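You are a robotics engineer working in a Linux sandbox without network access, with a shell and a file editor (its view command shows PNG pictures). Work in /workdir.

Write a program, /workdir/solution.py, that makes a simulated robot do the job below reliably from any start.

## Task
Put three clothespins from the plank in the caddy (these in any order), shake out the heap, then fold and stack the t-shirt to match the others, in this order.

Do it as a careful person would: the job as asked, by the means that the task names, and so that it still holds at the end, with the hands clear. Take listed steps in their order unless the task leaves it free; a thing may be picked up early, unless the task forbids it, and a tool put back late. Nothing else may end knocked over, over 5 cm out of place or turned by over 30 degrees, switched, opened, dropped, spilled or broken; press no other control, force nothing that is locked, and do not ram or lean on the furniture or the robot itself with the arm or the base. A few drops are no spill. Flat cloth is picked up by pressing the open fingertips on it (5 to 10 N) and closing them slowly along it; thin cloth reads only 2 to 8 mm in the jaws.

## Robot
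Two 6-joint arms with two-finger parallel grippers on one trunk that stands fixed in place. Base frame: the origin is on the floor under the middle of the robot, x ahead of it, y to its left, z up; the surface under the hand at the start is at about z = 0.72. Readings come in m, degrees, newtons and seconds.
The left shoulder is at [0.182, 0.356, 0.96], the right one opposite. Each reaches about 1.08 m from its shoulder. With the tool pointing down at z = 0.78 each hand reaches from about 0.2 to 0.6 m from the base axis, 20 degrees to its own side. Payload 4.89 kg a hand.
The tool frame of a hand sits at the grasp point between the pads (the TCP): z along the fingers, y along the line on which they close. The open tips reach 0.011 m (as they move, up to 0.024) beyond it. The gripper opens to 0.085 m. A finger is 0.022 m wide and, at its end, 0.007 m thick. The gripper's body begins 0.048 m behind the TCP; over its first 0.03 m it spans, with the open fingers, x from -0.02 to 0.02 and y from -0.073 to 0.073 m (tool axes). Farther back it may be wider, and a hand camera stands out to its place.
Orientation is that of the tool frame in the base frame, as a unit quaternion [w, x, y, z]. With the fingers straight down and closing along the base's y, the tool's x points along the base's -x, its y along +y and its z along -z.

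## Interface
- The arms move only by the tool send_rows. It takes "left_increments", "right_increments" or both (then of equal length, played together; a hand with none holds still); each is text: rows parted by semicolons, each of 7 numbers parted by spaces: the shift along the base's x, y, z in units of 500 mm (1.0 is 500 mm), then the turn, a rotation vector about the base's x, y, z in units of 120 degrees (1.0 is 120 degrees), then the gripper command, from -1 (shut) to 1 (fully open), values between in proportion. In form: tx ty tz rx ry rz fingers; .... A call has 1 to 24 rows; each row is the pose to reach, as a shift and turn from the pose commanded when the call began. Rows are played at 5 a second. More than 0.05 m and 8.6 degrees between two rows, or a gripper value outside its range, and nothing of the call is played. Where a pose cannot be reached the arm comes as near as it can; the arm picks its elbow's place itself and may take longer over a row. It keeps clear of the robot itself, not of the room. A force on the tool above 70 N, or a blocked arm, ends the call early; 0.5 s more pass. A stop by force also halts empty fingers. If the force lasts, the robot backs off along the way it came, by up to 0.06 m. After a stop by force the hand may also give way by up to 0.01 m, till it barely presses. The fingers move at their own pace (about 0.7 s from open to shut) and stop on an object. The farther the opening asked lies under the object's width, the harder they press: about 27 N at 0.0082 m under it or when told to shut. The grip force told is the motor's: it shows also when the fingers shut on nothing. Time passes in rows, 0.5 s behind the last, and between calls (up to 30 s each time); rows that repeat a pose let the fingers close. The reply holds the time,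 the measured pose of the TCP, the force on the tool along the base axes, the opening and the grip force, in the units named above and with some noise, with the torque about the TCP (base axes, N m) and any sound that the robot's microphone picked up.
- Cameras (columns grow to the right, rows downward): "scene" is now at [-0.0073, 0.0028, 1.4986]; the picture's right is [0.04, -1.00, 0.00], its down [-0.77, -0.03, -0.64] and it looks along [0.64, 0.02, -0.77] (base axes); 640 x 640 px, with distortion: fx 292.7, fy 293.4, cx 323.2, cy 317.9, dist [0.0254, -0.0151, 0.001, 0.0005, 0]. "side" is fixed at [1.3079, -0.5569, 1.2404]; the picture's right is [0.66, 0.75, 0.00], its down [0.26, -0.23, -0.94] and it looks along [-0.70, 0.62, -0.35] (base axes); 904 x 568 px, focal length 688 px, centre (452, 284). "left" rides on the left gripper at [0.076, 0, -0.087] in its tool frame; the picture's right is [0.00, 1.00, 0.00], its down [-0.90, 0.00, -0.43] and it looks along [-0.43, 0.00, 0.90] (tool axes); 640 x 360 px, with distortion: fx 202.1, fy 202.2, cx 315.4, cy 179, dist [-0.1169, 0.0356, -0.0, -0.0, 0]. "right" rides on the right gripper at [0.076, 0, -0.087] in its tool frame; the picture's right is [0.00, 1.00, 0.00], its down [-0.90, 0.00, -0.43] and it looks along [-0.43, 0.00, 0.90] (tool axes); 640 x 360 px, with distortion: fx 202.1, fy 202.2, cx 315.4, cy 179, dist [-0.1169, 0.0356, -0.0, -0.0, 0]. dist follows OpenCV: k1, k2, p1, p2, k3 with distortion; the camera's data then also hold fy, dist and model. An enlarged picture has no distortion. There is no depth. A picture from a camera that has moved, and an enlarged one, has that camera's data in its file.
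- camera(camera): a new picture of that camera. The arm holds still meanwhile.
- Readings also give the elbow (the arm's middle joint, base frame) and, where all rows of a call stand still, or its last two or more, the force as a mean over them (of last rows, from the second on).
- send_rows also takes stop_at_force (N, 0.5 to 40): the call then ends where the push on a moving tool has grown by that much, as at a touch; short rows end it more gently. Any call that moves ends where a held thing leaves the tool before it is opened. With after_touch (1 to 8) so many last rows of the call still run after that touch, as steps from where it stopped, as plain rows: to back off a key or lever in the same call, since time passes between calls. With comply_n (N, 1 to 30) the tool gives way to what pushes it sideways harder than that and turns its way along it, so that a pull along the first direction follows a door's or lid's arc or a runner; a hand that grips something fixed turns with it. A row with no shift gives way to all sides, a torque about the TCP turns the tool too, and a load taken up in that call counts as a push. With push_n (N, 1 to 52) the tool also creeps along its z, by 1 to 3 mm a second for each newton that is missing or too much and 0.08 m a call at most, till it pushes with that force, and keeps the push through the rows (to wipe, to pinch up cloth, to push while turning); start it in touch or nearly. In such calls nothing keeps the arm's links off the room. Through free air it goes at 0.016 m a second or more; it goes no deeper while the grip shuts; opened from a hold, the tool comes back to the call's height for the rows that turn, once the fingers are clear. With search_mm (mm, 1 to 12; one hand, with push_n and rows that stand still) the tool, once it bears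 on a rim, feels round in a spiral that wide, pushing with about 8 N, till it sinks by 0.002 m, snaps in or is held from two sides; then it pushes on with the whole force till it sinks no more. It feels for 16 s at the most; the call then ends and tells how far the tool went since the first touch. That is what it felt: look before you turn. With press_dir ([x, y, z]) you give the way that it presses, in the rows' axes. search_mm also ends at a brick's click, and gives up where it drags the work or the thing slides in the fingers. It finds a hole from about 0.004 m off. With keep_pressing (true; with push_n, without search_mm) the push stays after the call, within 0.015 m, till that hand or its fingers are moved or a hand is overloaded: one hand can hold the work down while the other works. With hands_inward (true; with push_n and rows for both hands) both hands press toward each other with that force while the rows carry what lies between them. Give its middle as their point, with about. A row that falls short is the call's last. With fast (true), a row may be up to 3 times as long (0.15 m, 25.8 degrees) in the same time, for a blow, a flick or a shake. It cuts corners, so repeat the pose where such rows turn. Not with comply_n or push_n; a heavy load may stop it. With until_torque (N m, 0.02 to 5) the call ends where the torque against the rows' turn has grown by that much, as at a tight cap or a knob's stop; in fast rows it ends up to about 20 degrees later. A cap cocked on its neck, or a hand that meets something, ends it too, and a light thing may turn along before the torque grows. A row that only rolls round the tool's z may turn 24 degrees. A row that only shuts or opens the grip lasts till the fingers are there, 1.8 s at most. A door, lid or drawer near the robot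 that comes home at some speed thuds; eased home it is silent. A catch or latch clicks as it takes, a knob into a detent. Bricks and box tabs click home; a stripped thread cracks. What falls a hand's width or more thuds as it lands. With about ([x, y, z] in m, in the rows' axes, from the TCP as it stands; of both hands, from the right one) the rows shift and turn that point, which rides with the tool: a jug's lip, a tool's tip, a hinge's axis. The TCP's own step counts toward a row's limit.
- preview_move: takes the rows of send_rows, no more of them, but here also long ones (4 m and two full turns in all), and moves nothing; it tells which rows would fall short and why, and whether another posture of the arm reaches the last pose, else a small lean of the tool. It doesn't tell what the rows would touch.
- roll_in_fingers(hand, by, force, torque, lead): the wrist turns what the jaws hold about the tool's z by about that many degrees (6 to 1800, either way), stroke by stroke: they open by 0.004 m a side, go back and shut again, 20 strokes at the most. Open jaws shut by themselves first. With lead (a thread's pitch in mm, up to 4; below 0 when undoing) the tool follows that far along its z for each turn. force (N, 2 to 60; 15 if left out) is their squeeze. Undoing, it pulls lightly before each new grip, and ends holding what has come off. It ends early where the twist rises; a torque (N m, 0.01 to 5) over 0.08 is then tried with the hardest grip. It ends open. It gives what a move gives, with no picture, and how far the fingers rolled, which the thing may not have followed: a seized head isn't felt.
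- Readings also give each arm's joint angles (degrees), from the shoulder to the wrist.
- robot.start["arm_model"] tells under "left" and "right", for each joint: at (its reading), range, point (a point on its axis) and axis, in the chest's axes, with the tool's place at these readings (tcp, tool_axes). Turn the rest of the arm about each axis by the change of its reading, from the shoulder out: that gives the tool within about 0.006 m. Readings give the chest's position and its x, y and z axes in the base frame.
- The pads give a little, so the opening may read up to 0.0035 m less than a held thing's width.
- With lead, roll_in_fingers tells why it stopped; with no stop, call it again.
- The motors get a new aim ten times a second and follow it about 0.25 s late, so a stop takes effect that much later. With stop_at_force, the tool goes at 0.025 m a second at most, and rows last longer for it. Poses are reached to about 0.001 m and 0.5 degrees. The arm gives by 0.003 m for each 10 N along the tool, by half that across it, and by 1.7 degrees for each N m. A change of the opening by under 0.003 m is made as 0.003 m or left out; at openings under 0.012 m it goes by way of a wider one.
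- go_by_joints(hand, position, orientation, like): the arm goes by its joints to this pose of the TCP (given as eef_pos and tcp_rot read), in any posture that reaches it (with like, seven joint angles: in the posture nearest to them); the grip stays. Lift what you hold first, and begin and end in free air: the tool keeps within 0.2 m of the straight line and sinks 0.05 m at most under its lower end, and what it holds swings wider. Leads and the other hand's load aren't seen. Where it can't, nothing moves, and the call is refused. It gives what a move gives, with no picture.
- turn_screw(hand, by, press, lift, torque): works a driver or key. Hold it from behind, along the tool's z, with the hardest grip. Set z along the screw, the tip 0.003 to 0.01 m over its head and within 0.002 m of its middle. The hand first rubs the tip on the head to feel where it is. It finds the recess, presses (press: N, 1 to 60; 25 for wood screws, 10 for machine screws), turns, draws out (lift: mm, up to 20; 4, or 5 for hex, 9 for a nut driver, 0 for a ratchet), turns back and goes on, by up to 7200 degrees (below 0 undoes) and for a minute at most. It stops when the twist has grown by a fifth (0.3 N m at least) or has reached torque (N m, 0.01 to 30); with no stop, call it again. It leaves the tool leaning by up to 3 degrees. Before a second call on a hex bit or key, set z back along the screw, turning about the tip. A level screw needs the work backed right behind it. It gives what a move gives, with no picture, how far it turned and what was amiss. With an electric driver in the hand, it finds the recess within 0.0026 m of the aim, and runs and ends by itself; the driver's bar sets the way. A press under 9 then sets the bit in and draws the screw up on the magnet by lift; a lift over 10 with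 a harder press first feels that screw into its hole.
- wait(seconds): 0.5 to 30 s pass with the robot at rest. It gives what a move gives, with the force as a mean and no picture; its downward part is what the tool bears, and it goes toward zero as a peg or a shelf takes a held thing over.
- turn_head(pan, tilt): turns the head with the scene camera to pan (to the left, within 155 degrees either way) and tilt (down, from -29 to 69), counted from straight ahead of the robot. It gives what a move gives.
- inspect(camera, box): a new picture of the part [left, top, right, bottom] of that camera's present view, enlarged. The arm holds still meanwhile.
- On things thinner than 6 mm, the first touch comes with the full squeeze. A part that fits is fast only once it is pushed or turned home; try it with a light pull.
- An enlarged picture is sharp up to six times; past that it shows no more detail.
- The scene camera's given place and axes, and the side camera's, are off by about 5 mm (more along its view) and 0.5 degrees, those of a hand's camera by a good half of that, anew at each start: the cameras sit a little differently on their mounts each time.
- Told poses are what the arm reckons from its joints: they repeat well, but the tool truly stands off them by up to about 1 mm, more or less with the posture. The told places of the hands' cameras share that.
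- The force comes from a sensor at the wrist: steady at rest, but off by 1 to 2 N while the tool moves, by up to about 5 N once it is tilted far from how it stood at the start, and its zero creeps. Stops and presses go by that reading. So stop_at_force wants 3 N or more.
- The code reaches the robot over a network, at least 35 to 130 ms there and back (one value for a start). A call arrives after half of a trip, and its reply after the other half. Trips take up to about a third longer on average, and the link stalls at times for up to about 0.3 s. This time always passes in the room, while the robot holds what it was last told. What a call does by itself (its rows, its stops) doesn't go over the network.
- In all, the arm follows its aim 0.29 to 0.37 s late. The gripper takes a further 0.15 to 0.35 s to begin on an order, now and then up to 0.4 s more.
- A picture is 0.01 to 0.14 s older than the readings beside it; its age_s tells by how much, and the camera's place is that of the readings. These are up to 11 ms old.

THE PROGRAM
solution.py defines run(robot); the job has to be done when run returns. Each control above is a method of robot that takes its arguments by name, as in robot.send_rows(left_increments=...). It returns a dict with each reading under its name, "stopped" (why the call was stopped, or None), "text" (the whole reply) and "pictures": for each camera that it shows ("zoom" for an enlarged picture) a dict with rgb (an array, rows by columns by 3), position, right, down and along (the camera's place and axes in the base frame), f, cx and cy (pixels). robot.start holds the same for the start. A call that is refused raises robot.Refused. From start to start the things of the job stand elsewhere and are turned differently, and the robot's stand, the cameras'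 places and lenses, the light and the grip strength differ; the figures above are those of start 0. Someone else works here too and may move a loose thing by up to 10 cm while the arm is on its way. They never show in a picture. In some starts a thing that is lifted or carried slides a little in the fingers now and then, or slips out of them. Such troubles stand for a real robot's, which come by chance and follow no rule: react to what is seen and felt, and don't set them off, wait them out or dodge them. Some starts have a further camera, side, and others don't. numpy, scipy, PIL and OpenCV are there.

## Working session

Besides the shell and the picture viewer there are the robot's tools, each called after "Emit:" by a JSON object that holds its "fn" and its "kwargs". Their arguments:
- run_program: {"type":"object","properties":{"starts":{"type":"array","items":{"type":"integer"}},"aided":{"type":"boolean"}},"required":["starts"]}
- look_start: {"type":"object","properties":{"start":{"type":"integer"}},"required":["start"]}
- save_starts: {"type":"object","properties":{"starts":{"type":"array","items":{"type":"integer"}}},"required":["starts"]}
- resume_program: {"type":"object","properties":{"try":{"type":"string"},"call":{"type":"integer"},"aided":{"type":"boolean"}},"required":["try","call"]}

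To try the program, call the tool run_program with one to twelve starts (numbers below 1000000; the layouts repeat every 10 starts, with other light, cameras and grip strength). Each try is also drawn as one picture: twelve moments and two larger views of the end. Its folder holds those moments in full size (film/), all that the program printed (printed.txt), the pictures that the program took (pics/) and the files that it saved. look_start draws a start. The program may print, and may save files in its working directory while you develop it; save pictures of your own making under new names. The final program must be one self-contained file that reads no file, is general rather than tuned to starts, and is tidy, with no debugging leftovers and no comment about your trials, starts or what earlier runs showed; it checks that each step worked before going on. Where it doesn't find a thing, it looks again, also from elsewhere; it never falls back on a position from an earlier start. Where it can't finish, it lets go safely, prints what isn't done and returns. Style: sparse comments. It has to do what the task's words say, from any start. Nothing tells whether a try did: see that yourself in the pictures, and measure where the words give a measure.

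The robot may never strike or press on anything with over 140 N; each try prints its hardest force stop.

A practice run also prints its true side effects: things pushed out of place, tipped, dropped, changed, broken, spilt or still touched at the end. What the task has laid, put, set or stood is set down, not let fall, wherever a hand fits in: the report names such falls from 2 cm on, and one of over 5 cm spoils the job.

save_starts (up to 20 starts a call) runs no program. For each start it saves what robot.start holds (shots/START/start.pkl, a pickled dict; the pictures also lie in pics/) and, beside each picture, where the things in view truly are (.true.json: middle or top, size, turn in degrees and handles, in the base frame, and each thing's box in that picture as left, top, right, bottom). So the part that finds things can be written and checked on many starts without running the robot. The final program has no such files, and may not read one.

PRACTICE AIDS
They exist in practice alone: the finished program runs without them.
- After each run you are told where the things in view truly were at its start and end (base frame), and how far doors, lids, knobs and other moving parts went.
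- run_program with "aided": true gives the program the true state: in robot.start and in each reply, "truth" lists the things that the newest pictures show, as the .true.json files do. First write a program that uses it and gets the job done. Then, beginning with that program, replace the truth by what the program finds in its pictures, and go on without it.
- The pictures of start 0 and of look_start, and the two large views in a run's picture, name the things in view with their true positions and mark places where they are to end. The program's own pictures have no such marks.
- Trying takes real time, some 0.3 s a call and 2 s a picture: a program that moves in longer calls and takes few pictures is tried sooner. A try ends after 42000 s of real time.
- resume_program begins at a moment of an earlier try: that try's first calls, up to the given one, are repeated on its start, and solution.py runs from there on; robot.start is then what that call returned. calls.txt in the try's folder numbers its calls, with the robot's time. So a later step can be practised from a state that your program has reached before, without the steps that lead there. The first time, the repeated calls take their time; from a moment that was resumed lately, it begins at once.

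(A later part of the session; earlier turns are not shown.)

Emit:
{"fn": "run_program", "kwargs": {"starts": [0,1,2,3,4,5,6,7,8,9], "aided": true}}

```text
start 0: the program ran to its end; ended at 41 s after 30 calls; force stops 0; side effects: none; picture: runs/015_start0/film.png
truly, at the start (base frame, m): clothespin middle [0.734, 0.301, 0.728], turned -76.0 degrees; peg tub top [0.521, 0.262, 0.724], turned -140.0 degrees; clothespin middle [0.834, 0.469, 0.742], turned -104.0 degrees; clothespin middle [0.934, 0.444, 0.742], turned 33.0 degrees; orange t-shirt middle [0.668, -0.204, 0.764], its own corners (two of the hem, then the upper outer ends) [[0.751, -0.159, 0.724], [0.666, -0.226, 0.722], [0.692, -0.054, 0.732], [0.755, -0.232, 0.721]], the middle of its top edge [0.554, -0.218, 0.724], 12% lying open
truly, at the end (base frame, m): clothespin middle [0.734, 0.301, 0.728], turned -76.0 degrees; peg tub top [0.469, 0.66, 0.724], turned -140.0 degrees; clothespin middle [0.834, 0.469, 0.742], turned -104.0 degrees; clothespin middle [0.934, 0.444, 0.742], turned 33.0 degrees; orange t-shirt middle [0.668, -0.204, 0.764], its own corners (two of the hem, then the upper outer ends) [[0.751, -0.159, 0.724], [0.666, -0.226, 0.722], [0.692, -0.054, 0.732], [0.755, -0.232, 0.721]], the middle of its top edge [0.554, -0.218, 0.724], 12% lying open
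Trouble('the caddy is not in sight')
time 40.8 calls 30

start 1: the program ran to its end; ended at 38 s after 31 calls; force stops 0; side effects: none; picture: runs/015_start1/film.png
truly, at the start (base frame, m): clothespin middle [0.789, 0.293, 0.742], turned 89.0 degrees; peg tub top [0.489, 0.235, 0.724], turned 23.0 degrees; clothespin middle [0.968, 0.325, 0.728], turned -77.0 degrees; clothespin middle [0.875, 0.389, 0.729], turned 176.0 degrees; orange t-shirt middle [0.589, -0.317, 0.764], its own corners (two of the hem, then the upper outer ends) [[0.677, -0.282, 0.724], [0.585, -0.339, 0.722], [0.628, -0.171, 0.732], [0.673, -0.354, 0.721]], the middle of its top edge [0.474, -0.32, 0.724], 12% lying open; plank middle [0.759, 0.293, 0.727], turned 89.0 degrees; folded orange t-shirt middle [0.838, 0.592, 0.763], turned 90.0 degrees; folded orange t-shirt middle [0.821, 0.601, 0.743], turned 87.0 degrees; caddy middle [0.489, 0.235, 0.742], turned 23.0 degrees; shirt board middle [0.83, 0.596, 0.727], turned 88.0 degrees
truly, at the end (base frame, m): clothespin middle [0.789, 0.293, 0.742], turned 89.0 degrees; peg tub top [0.409, 0.614, 0.724], turned 23.0 degrees; clothespin middle [0.968, 0.325, 0.728], turned -77.0 degrees; clothespin middle [0.875, 0.389, 0.729], turned 176.0 degrees; orange t-shirt middle [0.589, -0.317, 0.764], its own corners (two of the hem, then the upper outer ends) [[0.677, -0.282, 0.724], [0.585, -0.339, 0.722], [0.628, -0.171, 0.732], [0.673, -0.354, 0.721]], the middle of its top edge [0.474, -0.32, 0.724], 12% lying open; caddy middle [0.409, 0.614, 0.742], turned 23.0 degrees; routing template middle [0.52, 0.96, 0.909], turned -90.0 degrees; folded orange t-shirt middle [0.838, 0.592, 0.763], turned 90.0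 degrees; folded orange t-shirt middle [0.821, 0.601, 0.743], turned 87.0 degrees; shirt board middle [0.83, 0.596, 0.727], turned 88.0 degrees; painted trim middle [0.67, 0.96, 0.909], turned -90.0 degrees
Trouble('the caddy is not in sight')
time 38.2 calls 31

start 2: the program ran to its end; ended at 37 s after 31 calls; force stops 0; side effects: none; picture: runs/015_start2/film.png
truly, at the start (base frame, m): clothespin middle [0.796, -0.028, 0.742], turned 90.0 degrees; peg tub top [0.593, -0.027, 0.736], turned 172.0 degrees; clothespin middle [0.953, -0.016, 0.736], turned -4.0 degrees; clothespin middle [0.693, -0.163, 0.728], turned -152.0 degrees; orange t-shirt middle [0.626, -0.714, 0.764], its own corners (two of the hem, then the upper outer ends) [[0.72, -0.718, 0.724], [0.613, -0.731, 0.722], [0.723, -0.597, 0.732], [0.686, -0.782, 0.721]], the middle of its top edge [0.521, -0.667, 0.724], 12% lying open; caddy middle [0.59, -0.027, 0.754], turned 172.0 degrees; plank middle [0.766, -0.028, 0.727], turned 90.0 degrees; folded orange t-shirt middle [0.851, 0.253, 0.763], turned 94.0 degrees; folded orange t-shirt middle [0.834, 0.255, 0.743], turned 91.0 degrees; shirt board middle [0.842, 0.256, 0.727], turned 93.0 degrees
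truly, at the end (base frame, m): clothespin middle [0.796, -0.028, 0.742], turned 90.0 degrees; peg tub top [0.437, 0.264, 0.724], turned 172.0 degrees; clothespin middle [0.953, -0.016, 0.736], turned -4.0 degrees; clothespin middle [0.693, -0.163, 0.728], turned -152.0 degrees; orange t-shirt middle [0.626, -0.714, 0.764], its own corners (two of the hem, then the upper outer ends) [[0.72, -0.718, 0.724], [0.613, -0.731, 0.722], [0.723, -0.597, 0.732], [0.686, -0.782, 0.721]], the middle of its top edge [0.521, -0.667, 0.724], 12% lying open
Trouble('the caddy is not in sight')
time 37.1 calls 31

start 3: the program ran to its end; ended at 43 s after 31 calls; force stops 0; side effects: none; picture: runs/015_start3/film.png
truly, at the start (base frame, m): clothespin middle [0.579, -0.501, 0.742], turned 66.0 degrees; peg tub top [0.655, -0.36, 0.724], turned -108.0 degrees; clothespin middle [0.528, -0.391, 0.728], turned 105.0 degrees; clothespin middle [0.716, -0.582, 0.739], turned -31.0 degrees; orange t-shirt middle [0.785, 0.112, 0.764], its own corners (two of the hem, then the upper outer ends) [[0.697, 0.078, 0.724], [0.789, 0.134, 0.722], [0.744, -0.034, 0.732], [0.702, 0.15, 0.721]], the middle of its top edge [0.9, 0.113, 0.724], 12% lying open; plank middle [0.545, -0.52, 0.727], turned -90.0 degrees; caddy middle [0.655, -0.36, 0.742], turned -108.0 degrees; folded orange t-shirt middle [0.508, -0.81, 0.763], turned -87.0 degrees; folded orange t-shirt middle [0.525, -0.814, 0.743], turned -89.0 degrees
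truly, at the end (base frame, m): clothespin middle [0.579, -0.501, 0.742], turned 66.0 degrees; peg tub top [0.834, -0.818, 0.724], turned -109.0 degrees; clothespin middle [0.528, -0.391, 0.728], turned 105.0 degrees; clothespin middle [0.716, -0.582, 0.739], turned -31.0 degrees; orange t-shirt middle [0.785, 0.112, 0.764], its own corners (two of the hem, then the upper outer ends) [[0.697, 0.078, 0.724], [0.789, 0.134, 0.722], [0.744, -0.034, 0.732], [0.702, 0.15, 0.721]], the middle of its top edge [0.9, 0.113, 0.724], 12% lying open
Trouble('the caddy is not in sight')
time 42.7 calls 31

start 4: the program ran to its end; ended at 40 s after 31 calls; force stops 0; side effects: none; picture: runs/015_start4/film.png
truly, at the start (base frame, m): clothespin middle [0.657, 0.379, 0.728], turned 98.0 degrees; peg tub top [0.762, 0.198, 0.734], turned 64.0 degrees; clothespin middle [1.083, 0.337, 0.728], turned 11.0 degrees; clothespin middle [0.89, 0.293, 0.742], turned 86.0 degrees; orange t-shirt middle [0.687, -0.353, 0.764], its own corners (two of the hem, then the upper outer ends) [[0.781, -0.362, 0.724], [0.673, -0.37, 0.722], [0.789, -0.241, 0.732], [0.743, -0.424, 0.721]], the middle of its top edge [0.584, -0.302, 0.724], 12% lying open; caddy middle [0.762, 0.195, 0.753], turned 64.0 degrees; plank middle [0.86, 0.295, 0.727], turned 86.0 degrees
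truly, at the end (base frame, m): clothespin middle [0.657, 0.379, 0.728], turned 98.0 degrees; peg tub top [0.414, 0.633, 0.724], turned 64.0 degrees; clothespin middle [1.083, 0.337, 0.728], turned 11.0 degrees; clothespin middle [0.89, 0.293, 0.742], turned 86.0 degrees; orange t-shirt middle [0.687, -0.353, 0.764], its own corners (two of the hem, then the upper outer ends) [[0.781, -0.362, 0.724], [0.673, -0.37, 0.722], [0.789, -0.241, 0.732], [0.743, -0.424, 0.721]], the middle of its top edge [0.584, -0.302, 0.724], 12% lying open
Trouble('the caddy is not in sight')
time 39.8 calls 31

start 5: the program ran to its end; ended at 151 s after 90 calls; force stops 0; side effects: crew pile was pushed out of place; picture: runs/015_start5/film.png
truly, at the start (base frame, m): clothespin middle [1.087, 0.194, 0.728], turned 176.0 degrees; peg tub top [0.701, 0.302, 0.737], turned 126.0 degrees; clothespin middle [0.873, 0.238, 0.728], turned -36.0 degrees; clothespin middle [0.88, 0.38, 0.742], turned 89.0 degrees; orange t-shirt middle [0.586, -0.268, 0.764], its own corners (two of the hem, then the upper outer ends) [[0.679, -0.284, 0.724], [0.571, -0.284, 0.722], [0.697, -0.164, 0.732], [0.637, -0.343, 0.721]], the middle of its top edge [0.488, -0.209, 0.724], 12% lying open
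truly, at the end (base frame, m): clothespin middle [0.414, 0.68, 0.732], turned 31.0 degrees; peg tub top [0.435, 0.657, 0.724], turned 124.0 degrees; clothespin middle [0.449, 0.632, 0.732], turned 37.0 degrees; clothespin middle [0.432, 0.656, 0.732], turned -146.0 degrees; orange t-shirt middle [0.586, -0.268, 0.764], its own corners (two of the hem, then the upper outer ends) [[0.679, -0.284, 0.724], [0.571, -0.284, 0.722], [0.697, -0.164, 0.732], [0.637, -0.343, 0.721]], the middle of its top edge [0.488, -0.209, 0.724], 12% lying open
Trouble('the pile is not in sight')
time 150.4 calls 90

start 6: the program ran to its end; ended at 367 s after 219 calls; force stops 0; side effects: crew pile was pushed out of place; crew pile is still touched; picture: runs/015_start6/film.png
truly, at the start (base frame, m): clothespin middle [0.311, -0.368, 0.728], turned 148.0 degrees; clothespin middle [0.326, -0.452, 0.728], turned 164.0 degrees; clothespin middle [0.551, -0.615, 0.742], turned -89.0 degrees; orange t-shirt middle [0.784, 0.017, 0.764], its own corners (two of the hem, then the upper outer ends) [[0.692, 0.039, 0.724], [0.8, 0.032, 0.722], [0.668, -0.08, 0.732], [0.738, 0.095, 0.721]], the middle of its top edge [0.879, -0.048, 0.724], 12% lying open; plank middle [0.581, -0.614, 0.727], turned -89.0 degrees; folded orange t-shirt middle [0.474, -0.88, 0.763], turned -89.0 degrees
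truly, at the end (base frame, m): clothespin middle [0.83, -0.744, 0.732], turned -178.0 degrees; peg tub top [0.834, -0.775, 0.724], turned 91.0 degrees; clothespin middle [0.827, -0.806, 0.732], turned 2.0 degrees; clothespin middle [0.831, -0.775, 0.732], turned -178.0 degrees; orange t-shirt middle [0.784, 0.017, 0.764], its own corners (two of the hem, then the upper outer ends) [[0.692, 0.039, 0.724], [0.8, 0.032, 0.722], [0.668, -0.08, 0.732], [0.738, 0.095, 0.721]], the middle of its top edge [0.879, -0.048, 0.724], 12% lying open; folded orange t-shirt middle [0.361, -0.812, 0.762], turned -129.0 degrees; plank middle [0.567, -0.661, 0.727], turned -90.0 degrees; folded orange t-shirt middle [0.511, -0.853, 0.743], turned -102.0 degrees; shirt board middle [0.483, -0.886, 0.727], turned -90.0 degrees
Trouble('the pile is not back in its place')
time 367.3 calls 219

start 7: the program ran to its end; ended at 42 s after 31 calls; force stops 0; side effects: none; picture: runs/015_start7/film.png
truly, at the start (base frame, m): clothespin middle [0.631, 0.135, 0.728], turned 63.0 degrees; peg tub top [0.48, 0.06, 0.724], turned -13.0 degrees; clothespin middle [1.026, 0.162, 0.728], turned 108.0 degrees; clothespin middle [0.831, 0.126, 0.742], turned 75.0 degrees; orange t-shirt middle [0.627, -0.486, 0.764], its own corners (two of the hem, then the upper outer ends) [[0.721, -0.486, 0.724], [0.614, -0.504, 0.722], [0.719, -0.365, 0.732], [0.689, -0.552, 0.721]], the middle of its top edge [0.52, -0.443, 0.724], 12% lying open; caddy middle [0.48, 0.06, 0.742], turned -13.0 degrees
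truly, at the end (base frame, m): clothespin middle [0.631, 0.135, 0.728], turned 63.0 degrees; peg tub top [0.421, 0.464, 0.724], turned -13.0 degrees; clothespin middle [1.026, 0.162, 0.728], turned 108.0 degrees; clothespin middle [0.831, 0.126, 0.742], turned 75.0 degrees; orange t-shirt middle [0.627, -0.486, 0.764], its own corners (two of the hem, then the upper outer ends) [[0.721, -0.486, 0.724], [0.614, -0.504, 0.722], [0.719, -0.365, 0.732], [0.689, -0.552, 0.721]], the middle of its top edge [0.52, -0.443, 0.724], 12% lying open
Trouble('the caddy is not in sight')
time 42.3 calls 31

start 8: the program ran to its end; ended at 205 s after 126 calls; force stops 0; side effects: crew pile was pushed out of place; picture: runs/015_start8/film.png
truly, at the start (base frame, m): clothespin middle [1.018, 0.379, 0.729], turned -94.0 degrees; peg tub top [0.458, 0.45, 0.724], turned -15.0 degrees; clothespin middle [0.862, 0.458, 0.742], turned 105.0 degrees; clothespin middle [0.888, 0.24, 0.728], turned -157.0 degrees; orange t-shirt middle [0.693, -0.237, 0.764], its own corners (two of the hem, then the upper outer ends) [[0.788, -0.236, 0.724], [0.681, -0.256, 0.722], [0.783, -0.115, 0.732], [0.757, -0.302, 0.721]], the middle of its top edge [0.586, -0.198, 0.724], 12% lying open; caddy middle [0.458, 0.45, 0.742], turned -15.0 degrees; plank middle [0.834, 0.417, 0.727], turned 84.0 degrees
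truly, at the end (base frame, m): clothespin middle [0.423, 0.726, 0.732], turned -108.0 degrees; peg tub top [0.454, 0.717, 0.724], turned -18.0 degrees; clothespin middle [0.478, 0.715, 0.732], turned -107.0 degrees; clothespin middle [0.455, 0.717, 0.732], turned -105.0 degrees; orange t-shirt middle [0.693, -0.237, 0.764], its own corners (two of the hem, then the upper outer ends) [[0.788, -0.236, 0.724], [0.681, -0.256, 0.722], [0.783, -0.115, 0.732], [0.757, -0.302, 0.721]], the middle of its top edge [0.586, -0.198, 0.724], 12% lying open
Trouble('the pile is not in sight')
time 204.9 calls 126

start 9: the program ran to its end; ended at 40 s after 31 calls; force stops 0; side effects: none; picture: runs/015_start9/film.png
truly, at the start (base frame, m): clothespin middle [0.997, 0.338, 0.728], turned -7.0 degrees; peg tub top [0.617, 0.221, 0.734], turned -69.0 degrees; clothespin middle [0.846, 0.253, 0.742], turned -74.0 degrees; clothespin middle [0.794, 0.314, 0.742], turned 83.0 degrees; orange t-shirt middle [0.596, -0.39, 0.764], its own corners (two of the hem, then the upper outer ends) [[0.691, -0.389, 0.724], [0.584, -0.409, 0.722], [0.686, -0.268, 0.732], [0.66, -0.455, 0.721]], the middle of its top edge [0.489, -0.351, 0.724], 12% lying open; caddy middle [0.617, 0.219, 0.752], turned -69.0 degrees; plank middle [0.764, 0.318, 0.727], turned 83.0 degrees; folded orange t-shirt middle [0.812, 0.601, 0.763], turned 98.0 degrees; folded orange t-shirt middle [0.796, 0.598, 0.743], turned 96.0 degrees; shirt board middle [0.804, 0.604, 0.727], turned 97.0 degrees
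truly, at the end (base frame, m): clothespin middle [0.997, 0.338, 0.728], turned -7.0 degrees; peg tub top [0.419, 0.61, 0.724], turned -72.0 degrees; clothespin middle [0.846, 0.253, 0.742], turned -74.0 degrees; clothespin middle [0.794, 0.314, 0.742], turned 83.0 degrees; orange t-shirt middle [0.596, -0.39, 0.764], its own corners (two of the hem, then the upper outer ends) [[0.691, -0.389, 0.724], [0.584, -0.409, 0.722], [0.686, -0.268, 0.732], [0.66, -0.455, 0.721]], the middle of its top edge [0.489, -0.351, 0.724], 12% lying open
Trouble('the caddy is not in sight')
time 40.4 calls 31
```

```bash
cd /workdir; cut -c1-200 runs/015_start1/log.txt | head -90
```

```text
  [1 send w6 t0.0+1.6] rows 4 l [0.42  0.301 1.404] F[ 0.1  0.  -1.7] g0.0852/0 r [ 0.42  -0.3    1.403] F[ 0.  -0.5 -0.2] g0.0852/0
  [2 came w2 t1.6+0.0] left
  [3 came w1 t1.6+0.0] right
  [4 came w2 t1.6+0.0] scene
= find_table (Box([0.626 0.136] 0.0 0.830 1.290), 0.379)
= find_pile (Box([0.824 0.576] -1.5 0.354 0.278), 0.657)
= find_plank (Box([0.751 0.282] -1.5 0.320 0.150), 0.664)
= find_caddy (Box([0.48  0.225] 22.0 0.135 0.135), 0.936)
  [5 send w5 t1.6+2.3] rows 3 r [ 0.449 -0.55   1.274] F[ 0.  -0.2 -0.1] g0.0852/0
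> see_pile (arr(60,)) 
  [6 send w5 t3.9+1.7] rows 5 l [0.827 0.578 1.183] F[-0.7 -0.2 -0.5] g0.0852/0
  [7 came w1 t5.6+0.0] left
= find_pile (Box([0.834 0.594] -0.8 0.354 0.278), 0.911)
< see_pile Box([0.834 0.594] -0.8 0.354 0.278)
   truth orange t-shirt [0.589, -0.317, 0.764] None 
   truth folded orange t-shirt [0.838, 0.592, 0.763] 90.0 [0.286, 0.372, 0.02]
   truth folded orange t-shirt [0.821, 0.601, 0.743] 87.0 [0.286, 0.372, 0.02]
> search (0) 
  [8 send w5 t5.6+1.9] rows 4 l [0.509 0.293 1.144] F[0.2 0.1 0. ] g0.0852/0
  [9 insp w2 t7.5+0.0] left
  [10 send w3 t7.5+1.5] rows 2 l [0.751 0.292 1.143] F[ 0.7 -0.2 -0.9] g0.0852/0
  [11 insp w1 t9.0+0.0] left
  [12 send w3 t9.0+1.3] rows 2 l [0.913 0.293 1.143] F[-0.2 -0.3 -1.5] g0.0852/0
  [13 insp w1 t10.3+0.0] left
= find_plank (Box([0.758 0.293] -0.8 0.320 0.150), 0.765)
= find_pins (Box([0.789 0.295] 90.0 0.080 0.018), Box([0.235 0.163] 90.0 0.080 0.018), Box([0.873 0.385] 0.0 0.080 0.018))
   truth clothespin [0.789, 0.293, 0.742] 89.0 [0.08, 0.018, 0.016]
   truth clothespin [0.968, 0.325, 0.728] -77.0 [0.08, 0.018, 0.016]
   truth clothespin [0.875, 0.389, 0.729] 176.0 [0.08, 0.018, 0.016]
> work_place () 
< work_place Box([0.694 0.474] -30.8 0.354 0.278)
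> parking_place (Box([0.694 0.474] -30.8 0.354 0.278)) 
< parking_place [0.411 0.611]
> move_caddy ([0.411 0.611], 0.030) 
> see_caddy () 
  [14 send w13 t10.3+4.2] rows 7 l [0.506 0.212 0.945] F[ 0.8 -0.3 -0.3] g0.0852/0
  [15 came w2 t14.5+0.0] left
= find_caddy (Box([0.489 0.238] 23.0 0.135 0.135), 0.803)
< see_caddy Box([0.489 0.238] 23.0 0.135 0.135)
   truth caddy [0.489, 0.235, 0.742] 23.0 [0.13, 0.14, 0.045]
  [16 send w6 t14.5+2.4] rows 4 l [0.515 0.178 0.814] F[ 0.2 -0.8 -0.4] g0.0404/0
  [17 send w6 t16.9+2.3] rows 5 l [0.515 0.178 0.771] F[ 0.   0.2 -0.7] g0.0404/0
  [18 send w11 t19.2+2.7] rows 6 l [0.515 0.178 0.771] F[-1.   0.7  3. ] g0.0029/33
> way_for_caddy ([0.489 0.238], [0.411 0.611]) 
< way_for_caddy [0.451 0.421]
  [19 send w21 t21.9+4.2] rows 17 l [0.436 0.551 0.795] F[ 0.  -0.8 -1.8] g0.0029/32
  [20 send w8 t26.1+2.0] rows 8 l [0.437 0.551 0.771] F[ 0.4 -0.4  0.3] g0.0029/32 STOP stopped in row 8 (left hand): the force on the tool changed by as much as was asked; the commanded pose now lies
  [21 send w8 t28.1+2.7] rows 7 l [0.437 0.551 0.829] F[-0.2 -0.2 -0.7] g0.0300/0
> see_caddy () 
  [22 send w7 t30.8+1.7] rows 4 l [0.516 0.225 0.944] F[ 0.6 -0.2 -0.4] g0.0848/0
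  [23 came w1 t32.5+0.0] left
= find_caddy (Box([0.347 0.097] -6.0 0.135 0.135), 0.000)
  [24 send w3 t32.5+1.0] rows 1 l [0.505 0.231 1.064] F[-0.1  0.3 -1.2] g0.0848/0
  [25 came w2 t33.5+0.0] left
= find_caddy (Box([0.464 0.503] 65.0 0.135 0.135), 0.182)
  [26 send w3 t33.5+1.1] rows 1 l [0.502 0.232 1.104] F[-0.6 -0.6 -1.6] g0.0848/0
  [27 came w1 t34.6+0.0] left
= find_caddy (Box([0.462 0.543] 66.0 0.135 0.135), 0.294)
  [28 send w3 t34.6+1.0] rows 1 l [0.498 0.234 1.144] F[-0.5 -0.7 -1. ] g0.0848/0
  [29 came w1 t35.6+0.0] left
= find_caddy (Box([0.452 0.564] 67.0 0.135 0.135), 0.335)
  [30 send w7 t35.6+2.6] rows 4 l [0.481 0.574 0.944] F[ 0.2 -0.2 -0.3] g0.0848/0
  [31 came w1 t38.2+0.0] left
= find_caddy (Box([0.41  0.614] 23.0 0.135 0.135), 0.805)
! see_caddy the caddy is not in sight
! move_caddy the caddy is not in sight
Traceback (most recent call last):
  File "solution.py", line 960, in run
    pins.move_caddy(pins.parking_place(work),0.03)
    ~~~~~~~~~~~~~~~^^^^^^^^^^^^^^^^^^^^^^^^^^^^^^^
  File "solution.py", line 930, in g
    try: o=f(self,*a,**k)
           ~^^^^^^^^^^^^^
  File "solution.py", line 730, in move_caddy
    caddy = scene.see_caddy()
  File "solution.py", line 930, in g
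    try: o=f(self,*a,**k)
           ~^^^^^^^^^^^^^
  File "solution.py", line 520, in see_caddy
    return self.locate('caddy', find_caddy, 0.2, 0.5, **view)
           ~~~~~~~~~~~^^^^^^^^^^^^^^^^^^^^^^^^^^^^^^^^^^^^^^^
  File "solution.py", line 513, in locate
    raise Trouble('the %s is not in sight' % name)
<run_path>.Trouble: the caddy is not in sight
```

```bash
cd /workdir; grep -n -A400 '> draw_out' runs/015_start5/log.txt | cut -c1-210 | head -70
```

```text
173:> draw_out (Box([0.693 0.474] -28.0 0.354 0.278)) 
174-> see_pile () 
175-  [76 send w9 t124.5+3.0] rows 5 l [0.928 0.634 1.179] F[ 0.2 -0.5  1. ] g0.0853/0
176-  [77 came w2 t127.5+0.0] left
177-= find_pile (Box([0.932 0.634] -3.0 0.354 0.278), 0.560)
178-< see_pile Box([0.932 0.634] -3.0 0.354 0.278)
179-   truth orange t-shirt [0.586, -0.268, 0.764] None 
180-   truth folded orange t-shirt [0.931, 0.637, 0.763] 87.0 [0.286, 0.372, 0.02]
181-   truth folded orange t-shirt [0.915, 0.649, 0.743] 85.0 [0.286, 0.372, 0.02]
182-> best_stroke (Box([0.693 0.474] -28.0 0.354 0.278), arr(162, 2), arr(162,), 0.500) 
183-< best_stroke ([0.928 0.544], 197.000, 0.319)
184-  [78 send w23 t127.5+7.4] rows 4 l [0.928 0.544 0.816] F[0.1 0.6 0. ] g0.0000/30
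185-  [79 send w10 t134.9+1.9] rows 7 l [0.928 0.544 0.796] F[0.  0.3 0.3] g0.0000/31 STOP stopped in row 5 (left hand): the force on the tool changed by as much as was asked; the commanded pose now lies on the
186-  [80 send w53 t136.8+5.1] rows 22 l [0.691 0.472 0.793] F[4.4 1.5 8.3] g0.0000/28
187-> see_pile () 
188-  [81 send w16 t141.9+2.0] rows 6 l [0.925 0.63  1.177] F[0.7 0.  0.7] g0.0853/0
189-  [82 came w7 t143.9+0.0] left
190-= find_pile (Box([0.89  0.774] 0.0 0.354 0.278), 0.132)
191-  [83 send w10 t143.9+2.2] rows 1 l [0.913 0.626 1.298] F[ 0.1 -0.8  0.9] g0.0853/0
192-  [84 came w2 t146.1+0.0] left
193-= find_pile (Box([0.836 0.608] 12.8 0.354 0.278), 0.120)
194-  [85 send w5 t146.1+1.4] rows 1 l [0.907 0.624 1.337] F[-0.8 -0.6  1.5] g0.0853/0
195-  [86 came w2 t147.5+0.0] left
196-= find_pile (Box([0.899 0.619] 12.8 0.354 0.278), 0.120)
197-  [87 send w5 t147.5+1.4] rows 1 l [0.903 0.623 1.376] F[-0.1 -0.6  1.1] g0.0853/0
198-  [88 came w1 t148.9+0.0] left
199-= find_pile (Box([0.889 0.924] 15.0 0.354 0.278), 0.117)
200-  [89 send w5 t148.9+1.5] rows 1 l [0.897 0.622 1.414] F[-0.1 -1.1  1.5] g0.0853/0
201-  [90 came w2 t150.4+0.0] left
202-= find_pile (Box([0.986 0.993] 14.2 0.354 0.278), 0.120)
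203-! see_pile the pile is not in sight
204-! draw_out the pile is not in sight
205-Traceback (most recent call last):
206-  File "solution.py", line 962, in run
207-    pile.draw_out(work)
208-    ~~~~~~~~~~~~~^^^^^^
209-  File "solution.py", line 930, in g
210-    try: o=f(self,*a,**k)
211-           ~^^^^^^^^^^^^^
212-  File "solution.py", line 849, in draw_out
213-    pile = scene.see_pile()
214-  File "solution.py", line 930, in g
215-    try: o=f(self,*a,**k)
216-           ~^^^^^^^^^^^^^
217-  File "solution.py", line 517, in see_pile
218-    return self.locate('pile', lambda pictures, area: find_pile(pictures, area, yaw + turns, z), 0.44, 0.5)
219-           ~~~~~~~~~~~^^^^^^^^^^^^^^^^^^^^^^^^^^^^^^^^^^^^^^^^^^^^^^^^^^^^^^^^^^^^^^^^^^^^^^^^^^^^^^^^^^^^^
220-  File "solution.py", line 513, in locate
221-    raise Trouble('the %s is not in sight' % name)
222-<run_path>.Trouble: the pile is not in sight
223-
```

View /workdir/runs/015_start5/film.png

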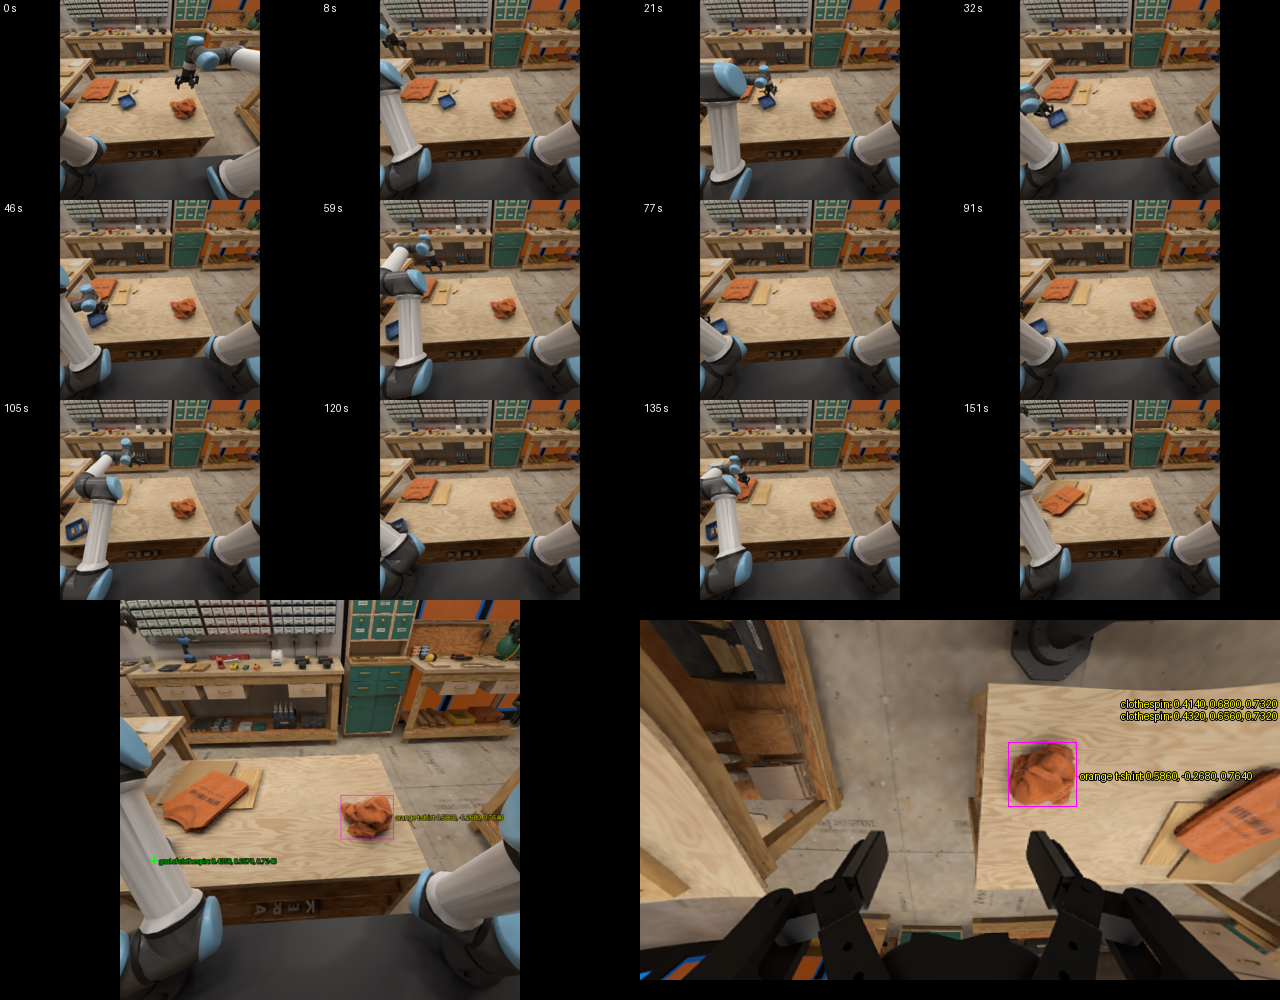

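```bash
cd /workdir; grep -A900 '> draw_out' runs/015_start6/log.txt | grep -v 'see_pile ()\|came\|> best\|truth orange\|> see_pile' | cut -c1-170 | head -150
```

```text
> draw_out (Box([ 0.667 -0.484] -139.2 0.354 0.278)) 
  [125 send w6 t180.9+1.8] rows 4 r [ 0.47  -0.888  1.183] F[-0.9  0.4 -0.2] g0.0853/0
= find_pile (Box([ 0.469 -0.883] -179.2 0.354 0.278), 0.905)
< see_pile Box([ 0.469 -0.883] -179.2 0.354 0.278)
   truth folded orange t-shirt [0.474, -0.88, 0.763] -89.0 [0.286, 0.372, 0.02]
   truth folded orange t-shirt [0.492, -0.887, 0.743] -91.0 [0.286, 0.372, 0.02]
< best_stroke ([ 0.579 -0.881], 80.750, 0.475)
  [127 send w23 t182.7+5.9] rows 4 r [ 0.578 -0.881  0.817] F[ 0.3 -0.4  0.9] g0.0000/31
  [128 send w15 t188.6+1.9] rows 7 r [ 0.578 -0.882  0.796] F[-0.4  0.6  1.3] g0.0000/29 STOP stopped in row 5 (right hand): the force on the tool changed by as much as w
  [129 send w46 t190.5+5.1] rows 22 r [ 0.619 -0.635  0.794] F[-0.7 -5.   6.9] g0.0000/28
  [130 send w12 t195.6+2.1] rows 6 r [ 0.472 -0.885  1.18 ] F[ 0.1  1.  -0.1] g0.0850/0
= find_pile (Box([ 0.534 -0.732] -162.8 0.354 0.278), 0.279)
  [132 send w4 t197.7+1.4] rows 1 r [ 0.465 -0.878  1.303] F[ 0.4  0.4 -0.3] g0.0850/0
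= find_pile (Box([ 0.519 -0.683] -163.5 0.354 0.278), 0.826)
  [134 send w4 t199.1+1.5] rows 2 r [ 0.524 -0.687  1.185] F[-0.3 -0.5 -0.2] g0.0850/0
= find_pile (Box([ 0.518 -0.683] -162.8 0.354 0.278), 0.906)
< see_pile Box([ 0.518 -0.683] -162.8 0.354 0.278)
   truth folded orange t-shirt [0.525, -0.68, 0.763] -73.0 [0.286, 0.372, 0.02]
   truth folded orange t-shirt [0.54, -0.684, 0.743] -75.0 [0.286, 0.372, 0.02]
< best_stroke ([ 0.65  -0.737], 57.250, 0.309)
  [136 send w21 t200.6+7.5] rows 4 r [ 0.65  -0.737  0.817] F[-0.3  0.2  0.6] g0.0000/31
  [137 send w10 t208.1+1.9] rows 7 r [ 0.65  -0.737  0.796] F[ 0.  -0.3 -0.6] g0.0000/27 STOP stopped in row 5 (right hand): the force on the tool changed by as much as w
  [138 send w42 t210.0+5.2] rows 22 r [ 0.785 -0.528  0.791] F[-1.5 -2.4  3.9] g0.0000/30
  [139 send w9 t215.2+2.1] rows 6 r [ 0.524 -0.684  1.183] F[-0.4  0.3 -0.2] g0.0853/0
= find_pile (Box([ 0.641 -0.562] -132.8 0.354 0.278), 0.913)
  [141 send w4 t217.3+1.5] rows 2 r [ 0.647 -0.564  1.183] F[-0.1  0.6  0.1] g0.0853/0
= find_pile (Box([ 0.643 -0.56 ] -132.8 0.354 0.278), 0.913)
< see_pile Box([ 0.643 -0.56 ] -132.8 0.354 0.278)
   truth folded orange t-shirt [0.646, -0.556, 0.764] -43.0 [0.286, 0.372, 0.02]
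   truth folded orange t-shirt [0.655, -0.558, 0.736] -46.0 [0.286, 0.372, 0.02]
< best_stroke ([ 0.576 -0.499], 67.250, 0.094)
  [143 send w25 t218.8+7.3] rows 4 r [ 0.577 -0.499  0.816] F[0.  0.9 0.7] g0.0000/30
  [144 send w12 t226.1+1.9] rows 7 r [ 0.576 -0.5    0.794] F[-0.8  0.2  0.2] g0.0000/31 STOP stopped in row 5 (right hand): the force on the tool changed by as much as w
  [145 send w29 t228.0+3.0] rows 11 r [ 0.612 -0.413  0.787] F[-1.7 -2.7  4. ] g0.0000/31
  [146 send w9 t231.0+1.7] rows 5 r [ 0.649 -0.561  1.182] F[-0.9  0.2 -0.6] g0.0850/0
= find_pile (Box([ 0.651 -0.505] -152.2 0.354 0.278), 0.893)
  [148 send w5 t232.7+1.3] rows 1 r [ 0.657 -0.506  1.184] F[ 0.5  0.  -0.5] g0.0850/0
= find_pile (Box([ 0.653 -0.504] -152.2 0.354 0.278), 0.915)
< see_pile Box([ 0.653 -0.504] -152.2 0.354 0.278)
   truth folded orange t-shirt [0.659, -0.495, 0.762] -62.0 [0.286, 0.372, 0.02]
   truth folded orange t-shirt [0.67, -0.508, 0.738] -64.0 [0.286, 0.372, 0.02]
< best_stroke ([ 0.792 -0.532], 67.750, 0.093)
  [150 send w18 t234.0+6.9] rows 4 r [ 0.793 -0.532  0.818] F[-0.4  0.  -0.1] g0.0000/28
  [151 send w9 t240.9+2.0] rows 7 r [ 0.792 -0.532  0.795] F[ 0.   0.6 -0.2] g0.0000/28 STOP stopped in row 5 (right hand): the force on the tool changed by as much as wa
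  [152 send w14 t242.9+2.9] rows 11 r [ 0.828 -0.448  0.787] F[-2.4 -3.   5.2] g0.0000/28
  [153 send w6 t245.8+1.8] rows 5 r [ 0.658 -0.502  1.181] F[-0.6  0.8 -0.2] g0.0853/0
= find_pile (Box([ 0.68  -0.444] -141.8 0.354 0.278), 0.881)
  [155 send w3 t247.6+1.3] rows 1 r [ 0.687 -0.445  1.185] F[-0.3 -0.4 -0.1] g0.0853/0
= find_pile (Box([ 0.682 -0.445] -141.8 0.354 0.278), 0.902)
< see_pile Box([ 0.682 -0.445] -141.8 0.354 0.278)
   truth folded orange t-shirt [0.687, -0.435, 0.759] -51.0 [0.286, 0.372, 0.02]
   truth folded orange t-shirt [0.696, -0.445, 0.739] -53.0 [0.286, 0.372, 0.02]
> push_home (0.761) 
  [157 send w2 t248.9+1.2] rows 1 r [ 0.688 -0.445  1.185] F[-0.2  0.  -0.3] g0.0853/0
= find_pile (Box([ 0.681 -0.445] -141.8 0.354 0.278), 0.901)
< see_pile Box([ 0.681 -0.445] -141.8 0.354 0.278)
   truth folded orange t-shirt [0.687, -0.435, 0.759] -51.0 [0.286, 0.372, 0.02]
   truth folded orange t-shirt [0.696, -0.445, 0.739] -53.0 [0.286, 0.372, 0.02]
< best_stroke ([ 0.784 -0.301], -121.750, 0.462)
  [159 send w7 t250.1+2.8] rows 6 r [ 0.807 -0.264  0.817] F[-0.8 -0.1  0.2] g0.0000/27
  [160 send w10 t252.9+3.6] rows 7 r [ 0.807 -0.264  0.754] F[-0.3  0.4  0.2] g0.0000/27 STOP stopped in row 7 (right hand): the force on the tool changed by as much as w
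  [161 send w7 t256.5+2.3] rows 7 r [ 0.686 -0.446  1.184] F[-0.2  0.7 -0.1] g0.0853/0
= find_pile (Box([ 0.681 -0.446] -141.0 0.354 0.278), 0.896)
< see_pile Box([ 0.681 -0.446] -141.0 0.354 0.278)
   truth folded orange t-shirt [0.686, -0.436, 0.759] -51.0 [0.286, 0.372, 0.02]
   truth folded orange t-shirt [0.695, -0.445, 0.739] -53.0 [0.286, 0.372, 0.02]
< best_stroke ([ 0.813 -0.339], -121.000, 0.463)
  [163 send w6 t258.8+3.0] rows 6 r [ 0.836 -0.301  0.817] F[ 0.2 -0.2  0.5] g0.0000/27
  [164 send w7 t261.8+2.8] rows 6 r [ 0.836 -0.301  0.764] F[-0.2  0.3  0.4] g0.0000/27
  [165 send w27 t264.6+5.6] rows 24 r [ 0.715 -0.503  0.766] F[-2.9 -2.9  8.1] g0.0000/27
  [166 send w6 t270.2+0.9] rows 1 r [ 0.719 -0.495  0.766] F[-1.7 -2.5  6.3] g0.0000/28
  [167 send w11 t271.1+2.0] rows 6 r [ 0.686 -0.446  1.184] F[-0.6  0.  -0.6] g0.0853/0
= find_pile (Box([ 0.639 -0.487] -153.0 0.354 0.278), 0.552)
  [169 send w5 t273.1+1.2] rows 1 r [ 0.645 -0.488  1.184] F[-0.8 -0.3 -0.5] g0.0853/0
= find_pile (Box([ 0.634 -0.49 ] -153.0 0.354 0.278), 0.520)
< see_pile Box([ 0.634 -0.49 ] -153.0 0.354 0.278)
   truth folded orange t-shirt [0.519, -0.52, 0.762] -87.0 [0.286, 0.372, 0.02]
   truth folded orange t-shirt [0.66, -0.487, 0.738] -63.0 [0.286, 0.372, 0.02]
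< best_stroke ([ 0.763 -0.368], -133.000, 0.282)
  [171 send w7 t274.3+2.6] rows 5 r [ 0.793 -0.335  0.817] F[-0.8  0.1  0. ] g0.0000/27
  [172 send w8 t276.9+2.9] rows 6 r [ 0.793 -0.336  0.764] F[-0.3 -0.7 -0.3] g0.0000/27
  [173 send w25 t279.8+5.6] rows 24 r [ 0.633 -0.507  0.768] F[-5.1 -3.2 11.8] g0.0000/27
  [174 send w5 t285.4+0.9] rows 1 r [ 0.639 -0.501  0.766] F[-4.4 -2.1  9.1] g0.0000/27
  [175 send w5 t286.3+1.8] rows 5 r [ 0.64  -0.49   1.183] F[-0.7  0.9 -0.3] g0.0853/0
= find_pile (Box([ 0.543 -0.565] -167.2 0.354 0.278), 0.595)
  [177 send w3 t288.1+1.2] rows 1 r [ 0.549 -0.567  1.184] F[0.2 0.5 0.2] g0.0853/0
= find_pile (Box([ 0.539 -0.566] -166.5 0.354 0.278), 0.545)
< see_pile Box([ 0.539 -0.566] -166.5 0.354 0.278)
   truth folded orange t-shirt [0.415, -0.561, 0.763] -100.0 [0.286, 0.372, 0.02]
   truth folded orange t-shirt [0.564, -0.559, 0.736] -77.0 [0.286, 0.372, 0.02]
< best_stroke ([ 0.565 -0.417], -96.500, 0.309)
  [179 send w9 t289.3+3.2] rows 8 r [ 0.57  -0.373  0.816] F[-0.1  1.1  0.6] g0.0000/30
  [180 send w10 t292.5+2.9] rows 6 r [ 0.57  -0.373  0.764] F[-0.2  0.3  1. ] g0.0000/30
  [181 send w42 t295.4+5.5] rows 24 r [ 0.545 -0.611  0.779] F[ -4.2 -16.6  34. ] g0.0000/28
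  [182 send w9 t300.9+1.0] rows 1 r [ 0.547 -0.603  0.779] F[ -3.8 -16.6  33.2] g0.0000/28
  [183 send w11 t301.9+2.3] rows 8 r [ 0.545 -0.568  1.183] F[-0.2  0.6 -0.3] g0.0850/0
= find_pile (Box([ 0.544 -0.711] -157.5 0.354 0.278), 0.554)
  [185 send w8 t304.2+2.4] rows 2 r [ 0.549 -0.713  1.184] F[-0.2  0.   0. ] g0.0850/0
= find_pile (Box([ 0.545 -0.714] -158.2 0.354 0.278), 0.558)
< see_pile Box([ 0.545 -0.714] -158.2 0.354 0.278)
   truth folded orange t-shirt [0.564, -0.712, 0.743] -69.0 [0.286, 0.372, 0.02]
   truth folded orange t-shirt [0.42, -0.75, 0.763] -96.0 [0.286, 0.372, 0.02]
< best_stroke ([ 0.605 -0.54 ], -88.250, 0.186)
  [187 send w16 t306.6+3.7] rows 6 r [ 0.604 -0.496  0.816] F[0.1 0.  0.1] g0.0000/30
  [188 send w15 t310.3+2.9] rows 6 r [ 0.604 -0.496  0.764] F[-0.4  0.1  0.4] g0.0000/30
  [189 send w39 t313.2+5.3] rows 22 r [ 0.609 -0.686  0.764] F[-0.5  0.   0.2] g0.0000/29
  [190 send w10 t318.5+1.9] rows 6 r [ 0.55  -0.717  1.184] F[-0.7  0.4 -0.9] g0.0853/0
= find_pile (Box([ 0.487 -0.847] -190.5 0.354 0.278), 0.562)
  [192 send w8 t320.4+2.4] rows 2 r [ 0.492 -0.85   1.185] F[-0.7 -0.3 -0.7] g0.0853/0
= find_pile (Box([ 0.484 -0.85 ] -190.5 0.354 0.278), 0.569)
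< see_pile Box([ 0.484 -0.85 ] -190.5 0.354 0.278)
   truth folded orange t-shirt [0.511, -0.853, 0.743] -102.0 [0.286, 0.372, 0.02]
   truth folded orange t-shirt [0.362, -0.812, 0.763] -129.0 [0.286, 0.372, 0.02]
< best_stroke ([ 0.372 -0.688], -120.500, 0.068)
  [194 send w16 t322.8+3.5] rows 6 r [ 0.394 -0.649  0.817] F[-0.2 -0.3 -0.2] g0.0000/30
  [195 send w10 t326.3+2.0] rows 6 r [ 0.394 -0.649  0.794] F[0.1 0.2 0.4] g0.0000/32 STOP stopped in row 4 (right hand): the force on the tool changed by as much as was 
  [196 send w12 t328.3+1.9] rows 6 r [ 0.488 -0.854  1.184] F[-0.5  0.1 -0.3] g0.0850/0
= find_pile (Box([ 0.485 -0.851] -190.5 0.354 0.278), 0.570)
< see_pile Box([ 0.485 -0.851] -190.5 0.354 0.278)
   truth folded orange t-shirt [0.511, -0.853, 0.743] -102.0 [0.286, 0.372, 0.02]
   truth folded orange t-shirt [0.362, -0.811, 0.763] -129.0 [0.286, 0.372, 0.02]
< best_stroke ([ 0.373 -0.688], -120.500, 0.060)
  [198 send w11 t330.2+2.7] rows 6 r [ 0.396 -0.651  0.817] F[-0.3 -0.1  0.5] g0.0000/31
  [199 send w10 t332.9+1.9] rows 6 r [ 0.396 -0.651  0.794] F[ 0.4  0.3 -0.2] g0.0000/31 STOP stopped in row 4 (right hand): the force on the tool changed by as much as w
  [200 send w11 t334.8+2.0] rows 6 r [ 0.489 -0.854  1.185] F[-1.1  0.1 -0.4] g0.0850/0
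= find_pile (Box([ 0.485 -0.851] -189.8 0.354 0.278), 0.568)
< see_pile Box([ 0.485 -0.851] -189.8 0.354 0.278)
   truth folded orange t-shirt [0.511, -0.853, 0.743] -102.0 [0.286, 0.372, 0.02]
   truth folded orange t-shirt [0.362, -0.811, 0.763] -129.0 [0.286, 0.372, 0.02]
< best_stroke ([ 0.37 -0.69], -119.750, 0.058)
  [202 send w10 t336.8+2.6] rows 6 r [ 0.393 -0.653  0.817] F[-0.6  0.   0.2] g0.0000/28
  [203 send w11 t339.4+1.9] rows 6 r [ 0.392 -0.652  0.795] F[-1.1 -0.4  0. ] g0.0000/28 STOP stopped in row 4 (right hand): the force on the tool changed by as much as w
  [204 send w11 t341.3+1.9] rows 6 r [ 0.489 -0.856  1.184] F[-0.4  0.2 -0.6] g0.0850/0
= find_pile (Box([ 0.484 -0.852] -189.8 0.354 0.278), 0.567)
< see_pile Box([ 0.484 -0.852] -189.8 0.354 0.278)
   truth folded orange t-shirt [0.511, -0.853, 0.743] -102.0 [0.286, 0.372, 0.02]
   truth folded orange t-shirt [0.362, -0.811, 0.763] -129.0 [0.286, 0.372, 0.02]
< best_stroke ([ 0.37  -0.691], -119.750, 0.066)
  [206 send w9 t343.2+2.6] rows 6 r [ 0.392 -0.653  0.817] F[-0.2 -0.7  0.1] g0.0000/29
  [207 send w12 t345.8+1.9] rows 6 r [ 0.393 -0.653  0.795] F[-0.7 -0.3 -0.1] g0.0000/29 STOP stopped in row 4 (right hand): the force on the tool changed by as much as w
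  [208 send w11 t347.7+1.9] rows 6 r [ 0.488 -0.855  1.184] F[-0.1  0.1 -0.6] g0.0853/0
= find_pile (Box([ 0.486 -0.85 ] -190.5 0.354 0.278), 0.566)
< see_pile Box([ 0.486 -0.85 ] -190.5 0.354 0.278)
   truth folded orange t-shirt [0.511, -0.853, 0.743] -102.0 [0.286, 0.372, 0.02]
   truth folded orange t-shirt [0.361, -0.812, 0.763] -129.0 [0.286, 0.372, 0.02]
< best_stroke ([ 0.373 -0.688], -120.500, 0.060)
  [210 send w10 t349.6+2.7] rows 6 r [ 0.396 -0.651  0.817] F[ 0.1 -0.5  0.7] g0.0000/31
  [211 send w9 t352.3+1.9] rows 6 r [ 0.396 -0.65   0.795] F[-0.9 -0.1 -0.4] g0.0000/30 STOP stopped in row 4 (right hand): the force on the tool changed by as much as wa
  [212 send w10 t354.2+2.1] rows 6 r [ 0.491 -0.855  1.184] F[-0.8  0.7 -0.7] g0.0853/0
= find_pile (Box([ 0.485 -0.851] -190.5 0.354 0.278), 0.570)
```

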